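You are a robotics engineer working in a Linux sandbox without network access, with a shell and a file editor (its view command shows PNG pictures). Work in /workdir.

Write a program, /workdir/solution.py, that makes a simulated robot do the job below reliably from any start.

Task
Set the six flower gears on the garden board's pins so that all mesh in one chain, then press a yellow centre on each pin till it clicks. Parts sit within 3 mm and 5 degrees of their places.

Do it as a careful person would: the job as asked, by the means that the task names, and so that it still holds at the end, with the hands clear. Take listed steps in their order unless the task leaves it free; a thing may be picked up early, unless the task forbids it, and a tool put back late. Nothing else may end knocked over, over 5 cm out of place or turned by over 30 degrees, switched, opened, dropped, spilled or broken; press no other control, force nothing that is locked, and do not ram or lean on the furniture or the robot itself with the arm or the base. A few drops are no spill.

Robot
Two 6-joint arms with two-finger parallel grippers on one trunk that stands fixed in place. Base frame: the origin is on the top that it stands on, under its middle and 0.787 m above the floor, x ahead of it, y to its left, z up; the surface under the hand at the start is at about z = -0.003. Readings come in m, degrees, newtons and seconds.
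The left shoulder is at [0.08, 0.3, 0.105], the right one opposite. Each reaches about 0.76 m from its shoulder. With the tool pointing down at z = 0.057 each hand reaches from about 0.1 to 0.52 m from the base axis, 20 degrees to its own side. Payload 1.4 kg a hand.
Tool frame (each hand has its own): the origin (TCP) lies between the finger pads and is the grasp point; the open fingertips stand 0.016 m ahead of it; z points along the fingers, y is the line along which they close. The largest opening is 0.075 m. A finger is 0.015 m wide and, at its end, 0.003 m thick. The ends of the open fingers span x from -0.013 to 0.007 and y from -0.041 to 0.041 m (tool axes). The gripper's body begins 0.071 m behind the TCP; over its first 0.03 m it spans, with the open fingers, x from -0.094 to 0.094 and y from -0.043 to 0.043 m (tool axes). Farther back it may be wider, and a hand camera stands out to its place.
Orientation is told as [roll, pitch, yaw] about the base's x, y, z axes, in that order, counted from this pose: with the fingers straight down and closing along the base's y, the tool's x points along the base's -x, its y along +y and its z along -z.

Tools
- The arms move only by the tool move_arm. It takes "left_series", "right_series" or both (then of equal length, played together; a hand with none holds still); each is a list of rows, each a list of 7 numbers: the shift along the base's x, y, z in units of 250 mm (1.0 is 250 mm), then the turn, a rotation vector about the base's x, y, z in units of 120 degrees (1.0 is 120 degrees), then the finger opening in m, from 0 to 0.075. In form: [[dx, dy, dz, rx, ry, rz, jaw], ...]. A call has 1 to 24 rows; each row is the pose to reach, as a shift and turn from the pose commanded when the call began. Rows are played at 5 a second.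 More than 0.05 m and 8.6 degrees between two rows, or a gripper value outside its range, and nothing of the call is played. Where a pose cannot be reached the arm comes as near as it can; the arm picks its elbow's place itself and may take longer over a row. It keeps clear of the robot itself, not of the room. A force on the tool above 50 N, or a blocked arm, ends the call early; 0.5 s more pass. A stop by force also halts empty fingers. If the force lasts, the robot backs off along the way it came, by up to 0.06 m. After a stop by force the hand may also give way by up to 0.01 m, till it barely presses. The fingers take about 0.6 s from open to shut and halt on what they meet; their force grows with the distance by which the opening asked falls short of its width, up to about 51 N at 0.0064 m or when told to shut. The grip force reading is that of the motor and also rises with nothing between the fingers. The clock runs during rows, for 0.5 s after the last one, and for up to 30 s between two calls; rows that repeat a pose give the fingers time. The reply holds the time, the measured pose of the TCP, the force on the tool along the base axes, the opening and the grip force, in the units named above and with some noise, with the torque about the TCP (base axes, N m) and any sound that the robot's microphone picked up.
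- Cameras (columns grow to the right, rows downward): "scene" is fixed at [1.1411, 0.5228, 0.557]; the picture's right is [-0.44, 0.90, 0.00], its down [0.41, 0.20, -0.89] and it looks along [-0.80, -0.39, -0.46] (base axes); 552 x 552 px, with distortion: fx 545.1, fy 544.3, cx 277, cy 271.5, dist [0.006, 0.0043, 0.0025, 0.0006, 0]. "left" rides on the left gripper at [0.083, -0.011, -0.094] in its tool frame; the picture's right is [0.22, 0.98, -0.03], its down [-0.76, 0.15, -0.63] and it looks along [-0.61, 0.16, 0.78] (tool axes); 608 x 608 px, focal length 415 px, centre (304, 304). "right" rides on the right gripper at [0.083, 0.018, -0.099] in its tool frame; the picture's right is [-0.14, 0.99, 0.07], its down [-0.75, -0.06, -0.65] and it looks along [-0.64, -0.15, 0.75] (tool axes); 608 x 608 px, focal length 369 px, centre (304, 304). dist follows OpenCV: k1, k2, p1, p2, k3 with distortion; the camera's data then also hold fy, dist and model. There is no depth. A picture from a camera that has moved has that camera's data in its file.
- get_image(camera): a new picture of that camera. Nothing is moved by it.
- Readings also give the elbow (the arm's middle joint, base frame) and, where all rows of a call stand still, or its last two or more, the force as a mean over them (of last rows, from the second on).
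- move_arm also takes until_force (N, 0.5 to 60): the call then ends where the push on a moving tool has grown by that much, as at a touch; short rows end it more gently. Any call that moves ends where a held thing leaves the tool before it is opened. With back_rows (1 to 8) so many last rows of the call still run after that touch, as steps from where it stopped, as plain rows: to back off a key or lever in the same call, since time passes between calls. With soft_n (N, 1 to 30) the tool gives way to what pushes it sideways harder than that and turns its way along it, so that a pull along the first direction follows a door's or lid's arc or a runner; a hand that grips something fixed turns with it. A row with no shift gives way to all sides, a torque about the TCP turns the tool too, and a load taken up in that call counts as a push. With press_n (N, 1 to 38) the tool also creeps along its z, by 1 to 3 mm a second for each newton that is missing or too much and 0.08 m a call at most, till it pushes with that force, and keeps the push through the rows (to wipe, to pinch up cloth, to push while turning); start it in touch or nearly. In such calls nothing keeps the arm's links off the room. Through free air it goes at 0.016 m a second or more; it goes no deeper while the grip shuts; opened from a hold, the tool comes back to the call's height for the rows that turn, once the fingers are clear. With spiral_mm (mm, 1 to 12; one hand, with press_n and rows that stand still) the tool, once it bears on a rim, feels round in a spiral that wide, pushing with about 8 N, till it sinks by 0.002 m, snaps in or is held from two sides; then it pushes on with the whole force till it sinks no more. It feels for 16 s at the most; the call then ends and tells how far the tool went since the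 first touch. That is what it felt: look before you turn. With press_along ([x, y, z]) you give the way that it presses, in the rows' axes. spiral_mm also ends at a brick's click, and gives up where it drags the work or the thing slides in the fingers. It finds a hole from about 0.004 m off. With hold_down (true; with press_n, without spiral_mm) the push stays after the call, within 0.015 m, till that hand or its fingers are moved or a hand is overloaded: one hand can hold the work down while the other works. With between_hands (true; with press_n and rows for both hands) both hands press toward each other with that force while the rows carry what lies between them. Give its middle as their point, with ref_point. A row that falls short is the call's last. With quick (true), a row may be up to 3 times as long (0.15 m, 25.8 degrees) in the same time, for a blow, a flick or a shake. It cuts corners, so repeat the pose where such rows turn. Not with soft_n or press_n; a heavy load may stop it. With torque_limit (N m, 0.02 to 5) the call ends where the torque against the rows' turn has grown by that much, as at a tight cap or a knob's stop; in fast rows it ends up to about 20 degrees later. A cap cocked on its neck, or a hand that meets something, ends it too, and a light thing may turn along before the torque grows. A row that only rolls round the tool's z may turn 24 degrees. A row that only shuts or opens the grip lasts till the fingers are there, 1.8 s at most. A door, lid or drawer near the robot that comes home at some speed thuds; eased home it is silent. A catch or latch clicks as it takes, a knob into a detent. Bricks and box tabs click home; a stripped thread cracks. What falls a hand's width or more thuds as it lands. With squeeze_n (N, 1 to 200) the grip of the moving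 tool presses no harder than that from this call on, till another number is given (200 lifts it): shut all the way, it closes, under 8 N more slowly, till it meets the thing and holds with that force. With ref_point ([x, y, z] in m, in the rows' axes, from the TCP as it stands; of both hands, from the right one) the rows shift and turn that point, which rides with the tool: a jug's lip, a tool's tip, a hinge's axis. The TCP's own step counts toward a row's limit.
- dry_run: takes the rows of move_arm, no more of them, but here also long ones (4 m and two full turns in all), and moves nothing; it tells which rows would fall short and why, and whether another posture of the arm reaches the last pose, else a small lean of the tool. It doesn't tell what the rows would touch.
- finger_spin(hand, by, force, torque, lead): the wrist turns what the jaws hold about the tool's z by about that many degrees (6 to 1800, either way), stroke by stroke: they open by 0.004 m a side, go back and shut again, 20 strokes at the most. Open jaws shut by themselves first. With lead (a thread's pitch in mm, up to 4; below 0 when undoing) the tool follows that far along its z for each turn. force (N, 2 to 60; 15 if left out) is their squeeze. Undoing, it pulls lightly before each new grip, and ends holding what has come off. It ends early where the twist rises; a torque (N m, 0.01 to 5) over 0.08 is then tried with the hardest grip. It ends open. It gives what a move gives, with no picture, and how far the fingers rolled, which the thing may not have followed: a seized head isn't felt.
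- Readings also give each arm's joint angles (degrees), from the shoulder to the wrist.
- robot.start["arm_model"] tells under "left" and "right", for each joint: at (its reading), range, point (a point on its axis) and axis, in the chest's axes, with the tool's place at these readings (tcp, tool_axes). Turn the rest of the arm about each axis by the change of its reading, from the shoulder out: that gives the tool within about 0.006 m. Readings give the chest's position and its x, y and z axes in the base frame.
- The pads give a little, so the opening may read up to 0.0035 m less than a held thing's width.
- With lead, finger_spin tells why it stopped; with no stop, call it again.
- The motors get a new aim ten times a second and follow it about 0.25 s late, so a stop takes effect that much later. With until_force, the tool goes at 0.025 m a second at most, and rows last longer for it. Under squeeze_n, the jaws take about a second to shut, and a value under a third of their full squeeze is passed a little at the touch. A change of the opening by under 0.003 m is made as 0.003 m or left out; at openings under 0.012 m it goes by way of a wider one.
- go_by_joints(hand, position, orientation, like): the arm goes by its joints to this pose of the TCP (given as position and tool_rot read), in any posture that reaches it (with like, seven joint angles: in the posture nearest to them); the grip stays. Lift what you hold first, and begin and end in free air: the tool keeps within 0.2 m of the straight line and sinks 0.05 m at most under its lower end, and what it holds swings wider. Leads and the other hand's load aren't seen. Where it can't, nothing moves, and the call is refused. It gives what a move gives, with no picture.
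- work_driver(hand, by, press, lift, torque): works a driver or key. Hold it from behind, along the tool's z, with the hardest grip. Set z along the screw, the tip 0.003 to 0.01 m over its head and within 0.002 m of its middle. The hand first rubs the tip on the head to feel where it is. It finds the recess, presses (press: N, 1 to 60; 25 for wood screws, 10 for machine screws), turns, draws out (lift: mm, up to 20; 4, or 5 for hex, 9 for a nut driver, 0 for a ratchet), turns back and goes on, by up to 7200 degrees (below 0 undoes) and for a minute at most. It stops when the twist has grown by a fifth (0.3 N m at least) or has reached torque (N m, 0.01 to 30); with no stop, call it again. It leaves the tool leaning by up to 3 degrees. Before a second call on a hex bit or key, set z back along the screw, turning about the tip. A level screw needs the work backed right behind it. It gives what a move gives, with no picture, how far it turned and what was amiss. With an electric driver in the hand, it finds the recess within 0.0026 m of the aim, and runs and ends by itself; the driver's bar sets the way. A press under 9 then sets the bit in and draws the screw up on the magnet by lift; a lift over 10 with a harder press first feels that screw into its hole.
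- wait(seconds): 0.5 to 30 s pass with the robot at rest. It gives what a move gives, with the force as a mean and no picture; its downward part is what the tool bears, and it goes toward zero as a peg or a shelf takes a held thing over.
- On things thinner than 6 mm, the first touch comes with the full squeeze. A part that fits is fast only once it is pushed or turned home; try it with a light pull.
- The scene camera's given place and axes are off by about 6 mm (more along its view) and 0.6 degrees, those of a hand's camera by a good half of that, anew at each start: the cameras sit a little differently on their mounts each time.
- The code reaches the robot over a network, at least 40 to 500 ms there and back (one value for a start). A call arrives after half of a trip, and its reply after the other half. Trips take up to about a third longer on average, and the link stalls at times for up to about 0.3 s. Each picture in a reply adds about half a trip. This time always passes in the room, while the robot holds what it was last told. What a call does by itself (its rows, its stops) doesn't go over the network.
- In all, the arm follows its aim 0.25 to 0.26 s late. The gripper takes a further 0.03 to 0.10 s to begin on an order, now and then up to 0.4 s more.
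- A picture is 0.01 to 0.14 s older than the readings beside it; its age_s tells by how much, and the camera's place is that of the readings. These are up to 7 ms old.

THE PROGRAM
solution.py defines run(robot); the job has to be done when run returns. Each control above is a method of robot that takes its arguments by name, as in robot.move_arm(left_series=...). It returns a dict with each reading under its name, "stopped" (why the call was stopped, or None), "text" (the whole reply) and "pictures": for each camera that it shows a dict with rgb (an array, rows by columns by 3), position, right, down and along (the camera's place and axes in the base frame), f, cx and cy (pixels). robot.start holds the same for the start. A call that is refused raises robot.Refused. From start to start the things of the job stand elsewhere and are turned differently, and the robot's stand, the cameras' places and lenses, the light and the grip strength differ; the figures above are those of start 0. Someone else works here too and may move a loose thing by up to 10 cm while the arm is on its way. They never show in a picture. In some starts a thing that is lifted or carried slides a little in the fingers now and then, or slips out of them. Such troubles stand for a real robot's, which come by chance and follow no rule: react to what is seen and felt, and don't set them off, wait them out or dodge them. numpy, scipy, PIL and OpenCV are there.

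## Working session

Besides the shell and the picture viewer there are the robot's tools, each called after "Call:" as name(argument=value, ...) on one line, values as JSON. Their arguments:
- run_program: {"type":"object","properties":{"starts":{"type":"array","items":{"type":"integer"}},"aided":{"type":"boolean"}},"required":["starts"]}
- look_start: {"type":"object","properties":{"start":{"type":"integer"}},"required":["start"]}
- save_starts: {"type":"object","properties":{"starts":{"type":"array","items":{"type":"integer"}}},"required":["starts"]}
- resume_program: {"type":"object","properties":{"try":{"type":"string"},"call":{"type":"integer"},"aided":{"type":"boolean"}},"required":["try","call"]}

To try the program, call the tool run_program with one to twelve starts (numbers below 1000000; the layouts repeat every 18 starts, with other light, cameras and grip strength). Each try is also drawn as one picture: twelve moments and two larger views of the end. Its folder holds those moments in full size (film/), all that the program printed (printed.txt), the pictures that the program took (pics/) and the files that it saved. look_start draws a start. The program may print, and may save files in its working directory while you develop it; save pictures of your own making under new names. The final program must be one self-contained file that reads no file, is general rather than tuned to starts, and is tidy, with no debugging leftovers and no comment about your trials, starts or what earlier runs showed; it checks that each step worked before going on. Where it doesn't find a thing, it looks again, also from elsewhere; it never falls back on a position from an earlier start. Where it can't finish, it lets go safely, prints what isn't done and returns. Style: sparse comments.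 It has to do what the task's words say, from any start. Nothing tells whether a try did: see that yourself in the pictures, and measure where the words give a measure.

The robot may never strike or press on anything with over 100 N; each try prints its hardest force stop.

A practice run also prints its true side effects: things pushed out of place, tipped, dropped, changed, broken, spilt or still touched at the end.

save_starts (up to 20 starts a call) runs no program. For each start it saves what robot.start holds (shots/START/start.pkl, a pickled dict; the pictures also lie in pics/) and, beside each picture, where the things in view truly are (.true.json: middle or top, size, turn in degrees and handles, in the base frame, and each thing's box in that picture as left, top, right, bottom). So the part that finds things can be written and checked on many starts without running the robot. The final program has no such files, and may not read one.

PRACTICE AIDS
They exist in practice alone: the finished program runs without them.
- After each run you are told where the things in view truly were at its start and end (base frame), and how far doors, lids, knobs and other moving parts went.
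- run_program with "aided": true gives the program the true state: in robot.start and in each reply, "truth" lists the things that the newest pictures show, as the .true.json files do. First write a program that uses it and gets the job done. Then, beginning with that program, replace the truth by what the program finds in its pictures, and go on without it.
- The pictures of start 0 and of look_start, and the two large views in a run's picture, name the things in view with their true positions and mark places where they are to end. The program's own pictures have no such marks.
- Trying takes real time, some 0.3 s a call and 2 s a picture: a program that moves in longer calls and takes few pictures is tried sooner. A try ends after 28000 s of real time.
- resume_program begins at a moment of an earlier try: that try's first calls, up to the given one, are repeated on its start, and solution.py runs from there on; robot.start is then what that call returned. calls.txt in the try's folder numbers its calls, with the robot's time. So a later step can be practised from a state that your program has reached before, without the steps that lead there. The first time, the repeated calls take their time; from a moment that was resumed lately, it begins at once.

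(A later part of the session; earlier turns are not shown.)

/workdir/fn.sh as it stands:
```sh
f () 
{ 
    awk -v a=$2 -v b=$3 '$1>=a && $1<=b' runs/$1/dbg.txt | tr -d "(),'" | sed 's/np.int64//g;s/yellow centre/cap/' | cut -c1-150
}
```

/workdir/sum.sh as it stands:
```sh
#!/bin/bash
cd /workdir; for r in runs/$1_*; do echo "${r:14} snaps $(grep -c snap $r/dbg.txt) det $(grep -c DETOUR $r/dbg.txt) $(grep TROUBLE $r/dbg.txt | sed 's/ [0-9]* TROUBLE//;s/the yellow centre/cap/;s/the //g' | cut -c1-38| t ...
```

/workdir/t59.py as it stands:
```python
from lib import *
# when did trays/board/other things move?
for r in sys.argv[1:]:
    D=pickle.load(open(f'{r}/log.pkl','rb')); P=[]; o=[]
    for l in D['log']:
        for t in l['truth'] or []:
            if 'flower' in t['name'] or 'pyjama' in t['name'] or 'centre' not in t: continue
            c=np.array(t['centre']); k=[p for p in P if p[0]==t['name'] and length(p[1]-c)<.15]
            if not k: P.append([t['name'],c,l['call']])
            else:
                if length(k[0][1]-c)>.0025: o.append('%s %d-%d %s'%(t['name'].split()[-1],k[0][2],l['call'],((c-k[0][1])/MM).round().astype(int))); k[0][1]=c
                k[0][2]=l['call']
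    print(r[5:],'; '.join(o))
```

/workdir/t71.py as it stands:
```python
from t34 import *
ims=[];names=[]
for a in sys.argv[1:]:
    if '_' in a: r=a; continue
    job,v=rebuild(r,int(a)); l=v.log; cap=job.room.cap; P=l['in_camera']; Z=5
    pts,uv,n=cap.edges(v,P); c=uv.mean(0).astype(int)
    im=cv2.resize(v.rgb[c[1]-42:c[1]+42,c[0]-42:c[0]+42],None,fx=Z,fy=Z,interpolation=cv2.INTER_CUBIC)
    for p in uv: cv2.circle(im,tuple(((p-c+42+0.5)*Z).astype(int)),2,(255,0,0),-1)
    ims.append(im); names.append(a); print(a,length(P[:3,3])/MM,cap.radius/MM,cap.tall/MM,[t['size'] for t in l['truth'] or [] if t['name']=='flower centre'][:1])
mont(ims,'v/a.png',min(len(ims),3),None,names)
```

Call:
run_program(starts=[158,159,149,104], aided=true)

```text
start 158: the program ran to its end; ended at 780 s after 466 calls; force stops 0; side effects: none; picture: runs/033_start158/film.png
truly, at the start (base frame, m): garden board middle [0.479, 0.185, 0.028], turned 161.0 degrees; red flower gear middle [0.557, 0.56, 0.021], turned 172.0 degrees; blue flower gear middle [0.427, 0.587, 0.014], turned -107.0 degrees; orange flower gear middle [0.356, -0.212, 0.014], turned -42.0 degrees; white flower gear middle [0.526, 0.442, 0.014], turned 8.0 degrees; pink flower gear middle [0.405, -0.107, 0.014], turned -38.0 degrees; purple flower gear middle [0.253, -0.156, 0.014], turned 69.0 degrees; flower centre middle [0.583, 0.647, 0.007], turned -117.0 degrees; flower centre middle [0.504, 0.601, 0.012], turned 39.0 degrees; flower centre middle [0.491, 0.475, 0.012], turned -38.0 degrees; flower centre middle [0.371, 0.031, 0.007], turned 114.0 degrees; flower centre middle [0.305, -0.047, 0.012], turned 67.0 degrees; flower centre middle [0.318, 0.044, 0.007], turned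 94.0 degrees; activity tray middle [0.323, -0.133, 0.004], turned -116.0 degrees; purple pyjama top middle [0.369, -0.499, 0.001], its own corners (two of the hem, then the upper outer ends) [[0.164, -0.257, 0.0], [0.072, -0.61, 0.002], [0.422, -0.797, 0.001], [0.562, -0.266, 0.001]], the middle of its top edge [0.586, -0.556, 0.0], 100% lying open; activity tray middle [0.502, 0.513, 0.004], turned -109.0 degrees
truly, at the end (base frame, m): garden board middle [0.478, 0.185, 0.028], turned 160.0 degrees; red flower gear middle [0.556, 0.127, 0.042], turned 148.0 degrees; blue flower gear middle [0.526, 0.181, 0.035], turned -159.0 degrees; orange flower gear middle [0.477, 0.16, 0.035], turned -19.0 degrees; white flower gear middle [0.457, 0.204, 0.035], turned -26.0 degrees; pink flower gear middle [0.413, 0.192, 0.035], turned -6.0 degrees; purple flower gear middle [0.396, 0.249, 0.035], turned 131.0 degrees; flower centre middle [0.557, 0.127, 0.055], turned 176.0 degrees; flower centre middle [0.525, 0.181, 0.055], turned -11.0 degrees; flower centre middle [0.456, 0.204, 0.055], turned -73.0 degrees; flower centre middle [0.412, 0.192, 0.055], turned 141.0 degrees; flower centre middle [0.397, 0.249, 0.055], turned 108.0 degrees; flower centre middle [0.477, 0.161, 0.055], turned 122.0 degrees; purple pyjama top middle [0.369, -0.499, 0.001], its own corners (two of the hem, then the upper outer ends) [[0.164, -0.257, 0.0], [0.072, -0.61, 0.002], [0.422, -0.797, 0.001], [0.562, -0.266, 0.001]], the middle of its top edge [0.586, -0.556, 0.0], 100% lying open; activity tray middle [0.502, 0.513, 0.004], turned -109.0 degrees; activity tray middle [0.323, -0.133, 0.004], turned -116.0 degrees

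start 159: the program ran to its end; ended at 1193 s after 642 calls; force stops 0; side effects: none; picture: runs/033_start159/film.png
truly, at the start (base frame, m): garden board middle [0.482, 0.242, 0.023], turned -8.0 degrees; red flower gear middle [0.537, 0.66, 0.015], turned 26.0 degrees; blue flower gear middle [0.425, -0.009, 0.009], turned 42.0 degrees; orange flower gear middle [0.432, -0.115, 0.009], turned 153.0 degrees; white flower gear middle [0.548, 0.522, 0.009], turned -124.0 degrees; pink flower gear middle [0.427, 0.667, 0.009], turned -179.0 degrees; purple flower gear middle [0.333, -0.096, 0.009], turned -63.0 degrees; flower centre middle [0.46, 0.56, 0.006], turned 59.0 degrees; flower centre middle [0.481, 0.587, 0.006], turned -114.0 degrees; flower centre middle [0.531, 0.421, 0.002], turned 165.0 degrees; flower centre middle [0.281, -0.005, 0.006], turned -139.0 degrees; flower centre middle [0.506, 0.07, 0.002], turned -81.0 degrees; flower centre middle [0.298, 0.043, 0.006], turned -126.0 degrees; purple pyjama top middle [0.443, -0.461, -0.005], its own corners (two of the hem, then the upper outer ends) [[0.215, -0.241, -0.006], [0.158, -0.601, -0.004], [0.525, -0.752, -0.005], [0.611, -0.21, -0.005]], the middle of its top edge [0.664, -0.497, -0.006], 100% lying open; activity tray middle [0.373, -0.067, -0.001], turned -99.0 degrees; activity tray middle [0.488, 0.593, -0.001], turned -97.0 degrees
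truly, at the end (base frame, m): garden board middle [0.465, 0.246, 0.023], turned -9.0 degrees; red flower gear middle [0.377, 0.289, 0.037], turned -18.0 degrees; blue flower gear middle [0.417, 0.243, 0.03], turned 99.0 degrees; orange flower gear middle [0.461, 0.271, 0.03], turned -160.0 degrees; white flower gear middle [0.489, 0.232, 0.03], turned -143.0 degrees; pink flower gear middle [0.529, 0.252, 0.03], turned 114.0 degrees; purple flower gear middle [0.556, 0.198, 0.03], turned -35.0 degrees; flower centre middle [0.777, 0.052, 0.002], turned -98.0 degrees; flower centre middle [0.418, 0.243, 0.051], turned -171.0 degrees; flower centre middle [0.53, 0.252, 0.051], turned 138.0 degrees; flower centre middle [0.489, 0.232, 0.051], turned -88.0 degrees; flower centre middle [0.377, 0.289, 0.051], turned -92.0 degrees; flower centre middle [0.462, 0.271, 0.051], turned -89.0 degrees; purple pyjama top middle [0.443, -0.461, -0.005], its own corners (two of the hem, then the upper outer ends) [[0.215, -0.241, -0.006], [0.158, -0.601, -0.004], [0.525, -0.752, -0.005], [0.611, -0.21, -0.005]], the middle of its top edge [0.664, -0.497, -0.006], 100% lying open; activity tray middle [0.488, 0.593, -0.001], turned -97.0 degrees
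Not done: 1 of the centres are not on their pins.

start 149: the program ran to its end; ended at 704 s after 384 calls; force stops 0; side effects: none; picture: runs/033_start149/film.png
truly, at the start (base frame, m): garden board middle [0.245, 0.297, 0.023], turned -70.0 degrees; red flower gear middle [0.203, 0.671, 0.017], turned -113.0 degrees; orange flower gear middle [0.105, 0.628, 0.011], turned -118.0 degrees; white flower gear middle [0.259, 0.573, 0.011], turned 178.0 degrees; pink flower gear middle [0.38, -0.045, 0.011], turned 39.0 degrees; purple flower gear middle [0.28, -0.093, 0.011], turned 159.0 degrees; flower centre middle [0.172, 0.578, 0.009], turned -144.0 degrees; flower centre middle [0.132, 0.572, 0.009], turned 84.0 degrees; flower centre middle [0.245, 0.513, 0.009], turned -47.0 degrees; flower centre middle [0.285, 0.002, 0.009], turned -17.0 degrees; flower centre middle [0.25, 0.027, 0.009], turned 26.0 degrees; flower centre middle [0.236, -0.002, 0.009], turned 6.0 degrees; purple pyjama top middle [0.519, -0.381, -0.002], its own corners (two of the hem, then the upper outer ends) [[0.227, -0.258, -0.002], [0.305, -0.615, -0.001], [0.702, -0.622, -0.001], [0.585, -0.086, -0.001]], the middle of its top edge [0.738, -0.333, -0.002], 100% lying open; activity tray middle [0.307, -0.026, 0.002], turned -77.0 degrees; activity tray middle [0.181, 0.607, 0.002], turned -84.0 degrees
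truly, at the end (base frame, m): garden board middle [0.245, 0.297, 0.023], turned -70.0 degrees; red flower gear middle [0.24, 0.402, 0.036], turned -109.0 degrees; blue flower gear middle [0.216, 0.339, 0.03], turned -166.0 degrees; orange flower gear middle [0.267, 0.313, 0.03], turned -168.0 degrees; white flower gear middle [0.245, 0.266, 0.03], turned 122.0 degrees; pink flower gear middle [0.285, 0.238, 0.03], turned 113.0 degrees; purple flower gear middle [0.248, 0.184, 0.03], turned -171.0 degrees; flower centre middle [0.285, 0.238, 0.048], turned -138.0 degrees; flower centre middle [0.245, 0.266, 0.048], turned 90.0 degrees; flower centre middle [0.239, 0.402, 0.048], turned -105.0 degrees; flower centre middle [0.267, 0.313, 0.048], turned 37.0 degrees; flower centre middle [0.216, 0.339, 0.048], turned 91.0 degrees; flower centre middle [0.248, 0.185, 0.048], turned 73.0 degrees; purple pyjama top middle [0.519, -0.381, -0.002], its own corners (two of the hem, then the upper outer ends) [[0.227, -0.258, -0.002], [0.305, -0.615, -0.001], [0.702, -0.622, -0.001], [0.585, -0.086, -0.001]], the middle of its top edge [0.738, -0.333, -0.002], 100% lying open; activity tray middle [0.181, 0.606, 0.002], turned -84.0 degrees

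start 104: the program ran to its end; ended at 730 s after 376 calls; force stops 0; side effects: none; picture: runs/033_start104/film.png
truly, at the start (base frame, m): garden board middle [0.479, 0.185, 0.028], turned 161.0 degrees; red flower gear middle [0.557, 0.56, 0.021], turned 172.0 degrees; blue flower gear middle [0.427, 0.587, 0.014], turned -107.0 degrees; orange flower gear middle [0.356, -0.212, 0.014], turned -42.0 degrees; white flower gear middle [0.526, 0.442, 0.014], turned 8.0 degrees; pink flower gear middle [0.405, -0.107, 0.014], turned -38.0 degrees; purple flower gear middle [0.253, -0.156, 0.014], turned 69.0 degrees; flower centre middle [0.583, 0.647, 0.007], turned -117.0 degrees; flower centre middle [0.504, 0.601, 0.012], turned 39.0 degrees; flower centre middle [0.491, 0.475, 0.012], turned -38.0 degrees; flower centre middle [0.371, 0.031, 0.007], turned 114.0 degrees; flower centre middle [0.305, -0.047, 0.012], turned 67.0 degrees; flower centre middle [0.318, 0.044, 0.007], turned 94.0 degrees; activity tray middle [0.323, -0.133, 0.004], turned -116.0 degrees; purple pyjama top middle [0.369, -0.499, 0.001], its own corners (two of the hem, then the upper outer ends) [[0.164, -0.257, 0.0], [0.072, -0.61, 0.002], [0.422, -0.797, 0.001], [0.562, -0.266, 0.001]], the middle of its top edge [0.586, -0.556, 0.0], 100% lying open; activity tray middle [0.502, 0.513, 0.004], turned -109.0 degrees
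truly, at the end (base frame, m): garden board middle [0.479, 0.185, 0.028], turned 161.0 degrees; red flower gear middle [0.558, 0.127, 0.042], turned 127.0 degrees; blue flower gear middle [0.526, 0.18, 0.035], turned -159.0 degrees; orange flower gear middle [0.478, 0.16, 0.035], turned 8.0 degrees; white flower gear middle [0.457, 0.203, 0.035], turned -16.0 degrees; pink flower gear middle [0.414, 0.191, 0.035], turned -11.0 degrees; purple flower gear middle [0.398, 0.249, 0.035], turned 133.0 degrees; flower centre middle [0.526, 0.181, 0.055], turned -167.0 degrees; flower centre middle [0.457, 0.203, 0.055], turned -9.0 degrees; flower centre middle [0.413, 0.191, 0.055], turned -72.0 degrees; flower centre middle [0.478, 0.16, 0.055], turned 141.0 degrees; flower centre middle [0.397, 0.249, 0.055], turned 109.0 degrees; flower centre middle [0.558, 0.127, 0.055], turned 121.0 degrees; purple pyjama top middle [0.369, -0.499, 0.001], its own corners (two of the hem, then the upper outer ends) [[0.164, -0.257, 0.0], [0.072, -0.61, 0.002], [0.422, -0.797, 0.001], [0.562, -0.266, 0.001]], the middle of its top edge [0.586, -0.556, 0.0], 100% lying open; activity tray middle [0.502, 0.512, 0.004], turned -109.0 degrees; activity tray middle [0.323, -0.133, 0.004], turned -116.0 degrees
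```

```bash
cd /workdir && cp final_v1.py solution.py; ./sum.sh 033 | cut -c1-500; for s in 158 159 149 104; do echo == $s; grep -E "DOME|press|SWALL|TROUB" runs/033_start$s/dbg.txt | tr -d "(),'" | awk '$3=="DOME"{d=$0;next} $3=="press"{p=$0; if($5!="None"||$4==37){print d" => "$4,$5,$6,$7,$8,$9,$10,$11,$12}; next} {print d; print p; print substr($0,1,80); d="";p=""}' | grep . | head -24; done; grep -h -B2 crossed runs/033_start{158,104}/dbg.txt | tr -d "(),'" | cut -c1-70 | tail -24
```

```text
104 snaps 5 det 0 
149 snaps 6 det 0 
158 snaps 6 det 0 97 pink gear isn't where it was;302 cap isn't where it was;346 cap isn't where it was;387 cap isn't where it was;431 cap didn't click;
159 snaps 5 det 11 240 cap didn't click;283 cap didn't click;285 cap isn't where it was;326 cap didn't click;340 board isn't where it was;369 cap didn't click;371 cap isn't where it was;621 no hand can bring cap to its pin;625 no hand can bring cap to its pin;629 no hand can bring cap to its pin;633 no hand can bring cap to its pin;637 no hand can bring cap to its pin;641 no hand can bring cap to its pin;
033_start159 board 231-242 [-7  1  0]; board 317-328 [-11   3   0]
== 158
97 176 TROUBLE the pink gear isnt where it was
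231 391 DOME 0 [1.3 0.7 7.4] => 18 snap [-1.2 0.7 15.6] [0.7 -0.1 -0.7] 10.2
261 430 DOME 0 [0.7 0.6 4.0] => 18 snap [0.2 0.3 15.9] [2.1 -0.8 -1.0] 9.6
291 472 DOME 0 [0.6 0.2 4.6] => 18 snap [0.1 0.5 17.1] [-0.6 -1.4 -1.5] 10.2
291 472 DOME 0 [0.6 0.2 4.6]
294 476 press 18 snap [0.1 0.5 17.1] [-0.6 -1.4 -1.5] 10.2
302 494 TROUBLE the yellow centre isnt where it was
334 548 DOME 0 [0.2 -0.5 3.7] => 24 snap [0.3 0.5 21.6] [-0.9 -2.1 -3.9] 10.6
334 548 DOME 0 [0.2 -0.5 3.7]
338 554 press 24 snap [0.3 0.5 21.6] [-0.9 -2.1 -3.9] 10.6
346 574 TROUBLE the yellow centre isnt where it was
377 623 DOME 15 [0.9 -1.0 3.4] => 18 snap [0.8 0.5 16.1] [0.8 -0.5 -4.0] 9.9
377 623 DOME 15 [0.9 -1.0 3.4]
380 628 press 18 snap [0.8 0.5 16.1] [0.8 -0.5 -4.0] 9.9
387 644 TROUBLE the yellow centre isnt where it was
422 702 DOME 25 [0.1 1.0 6.1] => 37 None [7.5 -3.7 23.1] [11.6 -5.1 -40.2] 10.2
422 702 DOME 25 [0.1 1.0 6.1]
428 714 press 37 None [7.5 -3.7 23.1] [11.6 -5.1 -40.2] 10.2
431 723 TROUBLE the yellow centre didnt click
459 763 DOME 25 [-1.0 0.9 4.1] => 24 snap [1.1 -0.2 22.6] [-3.0 0.3 -7.4] 10.2
== 159
231 397 DOME 25 [0.6 0.9 7.0] => 37 None [7.4 -0.9 23.8] [12.5 -1.9 -39.0] 10.4
231 397 DOME 25 [0.6 0.9 7.0]
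237 409 press 37 None [7.4 -0.9 23.8] [12.5 -1.9 -39.0] 10.4
240 417 TROUBLE the yellow centre didnt click
274 471 DOME 25 [0.3 0.4 0.0] => 37 None [3.1 0.2 28.3] [-29.4 5.2 -42.6] 10.0
274 471 DOME 25 [0.3 0.4 0.0]
280 483 press 37 None [3.1 0.2 28.3] [-29.4 5.2 -42.6] 10.0
283 492 TROUBLE the yellow centre didnt click
285 496 TROUBLE the yellow centre isnt where it was
317 552 DOME 25 [0.1 -0.4 5.6] => 37 None [5.5 -2.6 24.6] [1.3 -0.5 -40.0] 10.0
317 552 DOME 25 [0.1 -0.4 5.6]
323 564 press 37 None [5.5 -2.6 24.6] [1.3 -0.5 -40.0] 10.0
326 572 TROUBLE the yellow centre didnt click
340 593 TROUBLE the board isnt where it was
361 626 DOME 20 [0.6 -1.0 5.2] => 37 None [1.2 0.0 28.1] [-30.4 6.2 -41.3] 9.6
361 626 DOME 20 [0.6 -1.0 5.2]
367 638 press 37 None [1.2 0.0 28.1] [-30.4 6.2 -41.3] 9.6
369 645 TROUBLE the yellow centre didnt click
371 647 TROUBLE the yellow centre isnt where it was
401 696 DOME 15 [0.8 0.1 3.6] => 24 snap [-1.2 -0.7 21.7] [0.4 -0.3 -3.2] 9.8
432 749 DOME 0 [1.0 0.2 3.6] => 24 snap [-0.8 0.6 22.4] [-1.7 1.7 -3.0] 9.6
462 798 DOME 0 [0.8 -1.1 6.3] => 30 snap [0.2 -0.2 28.2] [-0.8 -1.1 -3.4] 10.6
543 966 DOME 0 [0.5 0.5 6.4] => 24 snap [0.7 -0.9 25.2] [0.2 -0.5 -0.6] 10.4
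615 1099 DOME 0 [0.7 0.3 6.6] => 24 snap [0.3 -0.7 23.9] [1.4 -0.2 -0.0] 9.2
== 149
225 425 DOME 0 [1.0 0.8 6.6] => 24 snap [0.5 -1.5 23.8] [0.9 -0.7 0.8] 10.6
258 484 DOME 0 [-0.2 0.9 5.7] => 24 snap [-0.7 -0.2 23.6] [1.3 -0.3 0.8] 10.9
288 538 DOME 0 [1.1 -0.1 7.6] => 24 snap [1.1 0.6 22.7] [1.4 -0.6 0.4] 11.2
317 587 DOME 0 [1.3 -0.4 7.6] => 24 snap [-0.3 -0.2 22.8] [1.7 -0.0 0.3] 11.5
346 637 DOME 0 [1.3 0.3 6.7] => 24 snap [1.2 0.6 24.4] [1.8 1.1 0.3] 11.5
377 691 DOME 0 [-0.8 0.3 5.8] => 24 snap [-0.9 1.3 24.2] [-0.1 0.6 0.3] 11.2
== 104
230 455 DOME 0 [-0.4 -0.5 6.7] => 10 snap [-0.5 -1.0 10.2] [0.7 -0.2 -0.0] 9.9
257 501 DOME 0 [0.2 -1.1 9.4] => 18 snap [1.0 -0.3 19.1] [0.7 -0.3 -1.2] 9.9
289 559 DOME 0 [0.6 -0.9 7.3] => 18 snap [0.2 1.3 15.9] [0.2 -1.5 -1.8] 9.7
340 655 DOME 15 [-0.3 -0.6 3.2] => 18 snap [0.0 -0.5 17.6] [-1.5 0.1 -2.9] 9.9
370 713 DOME 25 [-0.0 0.5 3.3] => 18 snap [-0.2 0.2 17.4] [-2.9 0.2 -4.2] 9.2
--
396 665 see 139 0 0.92 [-0.4 2.8 -4.7] -4.7 0.1 []
399 671 see 140 0 0.47 [0.9 -2.3 3.5] 0.5 2.0 [250]
399 671 crossed 0.797 -0.875
--
435 733 see 150 0 0.88 [-0.1 -3.1 -0.1] 51.1 0.4 [10 200 265]
438 739 see 151 0 0.85 [3.0 4.2 -1.3] 49.8 1.7 [105 225 320]
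438 739 crossed 0.835 -5.625
--
137 282 see 55 0 0.87 [0.1 -0.2 1.0] 4.7 0.0 []
140 289 see 56 0 0.77 [0.3 -0.1 1.4] 6.1 0.1 []
140 289 crossed 0.77 -0.154
--
189 381 see 75 0 0.88 [1.3 -2.8 0.4] 6.9 0.2 []
192 388 see 76 0 0.65 [-0.4 1.2 -0.4] 6.5 0.3 []
192 388 crossed 0.761 0.19
--
317 614 see 116 0 0.72 [-0.9 4.1 -1.7] -1.7 0.3 []
320 621 see 117 0 0.66 [3.7 -1.4 2.4] 0.7 2.7 []
320 621 crossed 0.801 -3.822
--
347 674 see 124 0 0.89 [2.1 0.8 -2.2] -2.2 0.2 []
350 681 see 125 0 0.71 [0.9 -2.8 2.6] 0.3 3.2 []
350 681 crossed 0.798 -2.902
```

```bash
cd /workdir && . ./fn.sh; (f 033_start158 297 325; f 033_start158 341 415;  f 033_start158 432 452; f 033_start104 312 362) | grep -E "plan|see|crossed|OFF|TROUB|width|found" | awk '!($3=="OFF" && $6+0>11)' | cut -c1-80
```

```text
299 488 see 109 0 0.85 [-3.0 7.7 -4.4] -4.4 0.3 []
302 494 see 110 0 0.41 [1.3 -3.6 1.5] -1.5 3.3 [250]
302 494 TROUBLE the cap isnt where it was
308 506 found cap [0.93 0 0.78 0]
308 506 plan cap 0 left 10 0 6 23 2 
311 517 see 113 0 0.88 [2.5 -6.3 -1.6] 0.1 0.3 []
313 520 see 114 0 0.79 [1.6 0.9 -0.3] -0.2 3.6 []
316 524 width 18.6 20.08 [0.8 -0.4 0.8]
324 534 OFF [1.4 -0.9 0.7] 0.0 0.2 [1.4 -0.3 4.1]
343 568 see 122 0 0.89 [-2.4 4.9 -4.9] -4.9 0.4 []
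346 574 see 123 0 0.32 [4.1 -1.8 1.9] -1.1 2.2 [120 250]
346 574 TROUBLE the cap isnt where it was
352 586 found cap [0.93 0 0.76 0]
352 586 plan cap 0 left 20 0 11 31 2 
354 594 see 126 0 0.88 [1.9 -0.9 -1.1] 6.0 0.2 []
356 596 see 127 0 0.91 [-0.4 2.1 -0.6] 5.4 1.1 []
359 600 width 18.2 20.08 [0.1 0.1 -0.3]
369 614 OFF [0.9 1.1 1.6] -0.2 0.4 [1.2 0.0 3.4]
382 633 plan cap 0 left 40 0 6 180 2 
384 638 see 135 0 0.94 [-2.3 6.6 -5.1] -3.7 0.1 []
387 644 see 136 0 0.31 [-1.6 -6.6 3.6] 0.6 5.6 [250]
387 644 TROUBLE the cap isnt where it was
393 656 found cap [0.81 0]
393 656 plan cap 0 left 40 0 4 184 2 
396 665 see 139 0 0.92 [-0.4 2.8 -4.7] -4.7 0.1 []
399 671 see 140 0 0.47 [0.9 -2.3 3.5] 0.5 2.0 [250]
399 671 crossed 0.797 -0.875
401 674 width 18.9 20.08 [-1.7 0.4 0.1]
414 693 OFF [-0.5 -0.2 2.4] 0.0 0.1 [-1.2 0.0 1.1]
433 727 see 149 0 0.97 [-2.1 0.3 2.8] 51.2 0.2 [15 85 260]
433 727 plan cap 0 left 25 30 5 250 2 
435 733 see 150 0 0.88 [-0.1 -3.1 -0.1] 51.1 0.4 [10 200 265]
438 739 see 151 0 0.85 [3.0 4.2 -1.3] 49.8 1.7 [105 225 320]
438 739 crossed 0.835 -5.625
441 743 width 18.2 20.08 [0.6 0.9 0.5]
451 754 OFF [-0.6 -2.5 4.4] -0.0 0.6 [0.9 -2.0 5.4]
312 603 OFF [2.8 -1.5 -1.8] 0.2 0.7 [2.2 -0.7 2.9]
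315 608 plan cap 0 left 40 0 5 63 2 
317 614 see 116 0 0.72 [-0.9 4.1 -1.7] -1.7 0.3 []
320 621 see 117 0 0.66 [3.7 -1.4 2.4] 0.7 2.7 []
320 621 crossed 0.801 -3.822
323 626 width 19.0 20.053 [-0.3 0.4 0.4]
332 642 OFF [-0.3 -0.6 2.3] 0.2 0.4 [0.1 -0.1 1.0]
345 666 plan cap 0 left 25 0 5 46 2 
347 674 see 124 0 0.89 [2.1 0.8 -2.2] -2.2 0.2 []
350 681 see 125 0 0.71 [0.9 -2.8 2.6] 0.3 3.2 []
350 681 crossed 0.798 -2.902
352 684 width 18.8 20.053 [0.4 -0.1 0.6]
360 698 OFF [-0.5 0.1 2.8] -0.1 0.2 [0.7 -0.8 3.8]
```

```bash
cd /workdir && python t71.py 033_start158 109 135 140 033_start104 116 117 124; sed -n 110,196p src/kin.py
```

```text
    return spin(yaw) @ rot([0, -lean * RAD, 0]) @ FINGERS_DOWN


def fit(residuals, x, rounds=6, eps=1e-5):
    """Gauss-Newton; residuals(x) gives (data under a Cauchy loss, priors)."""
    x = np.array(x, float)
    for _ in range(rounds):
        data, prior = residuals(x)
        r = np.r_[data, prior]
        J = np.array([np.concatenate(residuals(x + d)) - r for d in np.eye(len(x)) * eps]).T / eps
        w = np.r_[1 / (1 + (data / 2) ** 2), np.ones(len(prior))]
        H = J.T @ (J * w[:, None]) + 1e-9 * np.eye(len(x))
        step = np.linalg.solve(H, -J.T @ (w * r))
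        x += step
        if step @ H @ step < 0.01:
            break
    return x, np.linalg.inv(H)


class Chain:
    """One arm's kinematics; angles in degrees."""
    JOINTS = [0, 1, 3, 4, 5, 6]
    # Joint offsets (degrees), sag (degrees per N m), the foot's shift and tilt, and the gripper's seat on the wrist.
    ERROR_SPREAD = np.r_[1, 0.5, 0.5, 3.5, 2, 3, 0.04, 0.08, 0.15, 0.5, 16 * MM, 8 * MM, 4 * MM, 0.4 * RAD, 0.9 * RAD,
                         [0.3 * MM] * 3, [0.3 * RAD] * 3]
    SAG = np.array([0.05, 0.11, 0.23, 0.4])

    def __init__(self, model, chest):
        self.at = np.array(model["at"])[self.JOINTS]
        self.range = np.array(model["range"], float)[self.JOINTS]
        self.point = np.array(model["point"])[self.JOINTS] + chest
        self.axis = unit(np.array(model["axis"])[self.JOINTS])
        self.skew = np.cross(np.eye(3), self.axis[:, None])
        u, _, vt = np.linalg.svd(np.array(model["tool_axes"]).T)
        self.tool = frame(u @ vt, np.array(model["tcp"]) + chest)
        self.foot = flat3(self.point[0])

    def forward(self, q):
        """The tool's pose, and each joint's place and axis."""
        a = ((q - self.at) * RAD)[:, None, None]
        turns = np.eye(3) + np.sin(a) * self.skew + (1 - np.cos(a)) * (self.skew @ self.skew)
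        R, t, points, axes = np.eye(3), np.zeros(3), np.empty((6, 3)), np.empty((6, 3))
        for j in range(6):
            points[j], axes[j] = R @ self.point[j] + t, R @ self.axis[j]
            R = R @ turns[j]
            t = points[j] - R @ self.point[j]
        return frame(R, t) @ self.tool, points, axes

    def motions(self, q):
        """The tool's pose, and its shift and turn per radian of each joint."""
        T, points, axes = self.forward(q)
        arm = T[:3, 3] - points
        return T, np.hstack([axes[:, [1, 2, 0]] * arm[:, [2, 0, 1]] - axes[:, [2, 0, 1]] * arm[:, [1, 2, 0]], axes])

    def solve(self, T, q):
        weight = np.array([1, 1, 1, 0.2, 0.2, 0.2])
        for _ in range(20):
            now, J = self.motions(q)
            e = np.concatenate([T[:3, 3] - now[:3, 3], rotvec(T[:3, :3] @ now[:3, :3].T)]) * weight
            if e @ e < 1e-9:
                return q
            J = J * weight
            step = J @ np.linalg.solve(J.T @ J + 1e-5 * np.eye(6), e) / RAD
            new = np.clip(q + step * min(1.0, 30 / np.abs(step).max()), self.range[:, 0] - 2, self.range[:, 1] + 2)
            if np.abs(new - q).max() < 1e-4:
                break
            q = new
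        return None

    def offsets(self, q, error):
        T, p, axes = self.forward(q)
        centres = np.array([(p[1] + p[2]) / 2, (p[2] + p[3]) / 2, p[4], apply(T, [-0.04, 0, -0.09])])
        weights = np.array([12, 9, 7, 8])[:, None]
        levers = [((centres[j - 1:] - p[j]) * weights[j - 1:]).sum(0) for j in (1, 2, 3, 4)]
        torques = np.array([a[1] * m[0] - a[0] * m[1] for a, m in zip(axes[1:5], levers)])
        return error[:6] + np.r_[0, (error[6:10] + self.SAG) * torques, 0]

    def stand(self, error):
        R = rot([error[13], error[14], 0])
        return frame(R, self.foot - R @ self.foot + error[10:13])

    def true_pose(self, q, error):
        return self.stand(error) @ nudged(self.forward(q + self.offsets(q, error))[0], error[15:])

    def readings_for(self, goal, error, near):
        true = self.solve(inv(self.stand(error)) @ goal @ inv(nudged(frame(), error[15:])), near)
        return None if true is None else true - self.offsets(true - error[:6], error)Traceback (most recent call last):
  File "/workdir/t71.py", line 5, in <module>
    job,v=rebuild(r,int(a)); l=v.log; cap=job.room.cap; P=l['in_camera']; Z=5
          ~~~~~~~^^^^^^^^^^
  File "/workdir/t34.py", line 12, in rebuild
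    if 'gear' in l['part']: job.gears[room.gears.index(it.part)]=it
                 ~^^^^^^^^
KeyError: 'part'
```

View /workdir/v/a.png

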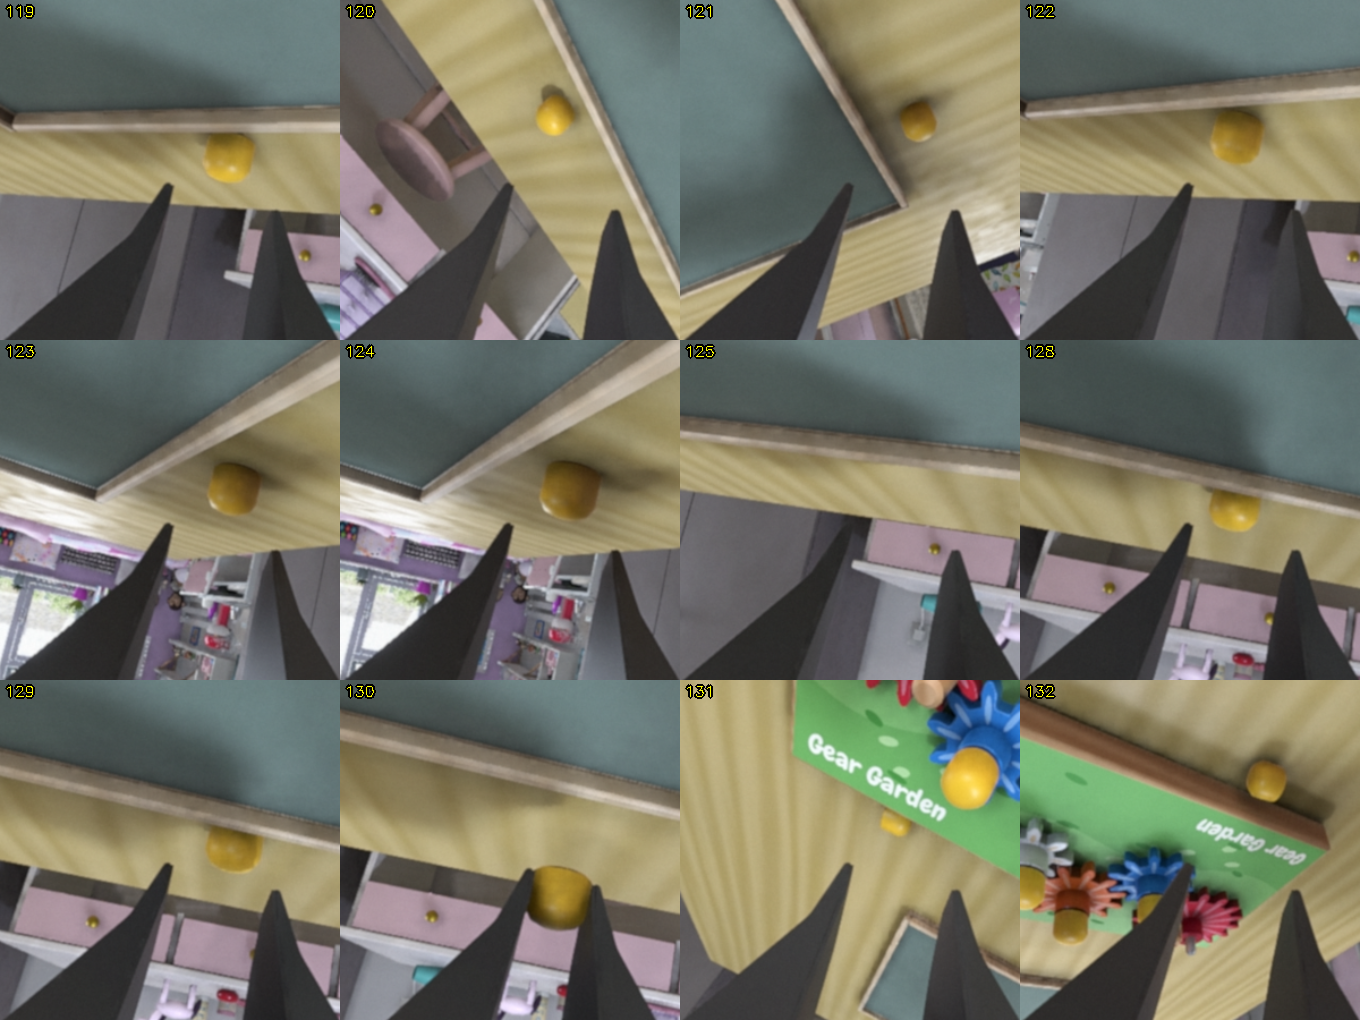

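```bash
cd /workdir && sed -i "s/if 'gear' in l\['part'\]/if 'gear' in it.part.name/" t34.py && python t71.py 033_start158 109 135 140 033_start104 116 117 124 | cut -c1-20
```

```text
109 230.260150122211
135 226.841520523115
140 159.582750793618
116 227.489224480289
117 162.302500501202
124 224.223530757614
```

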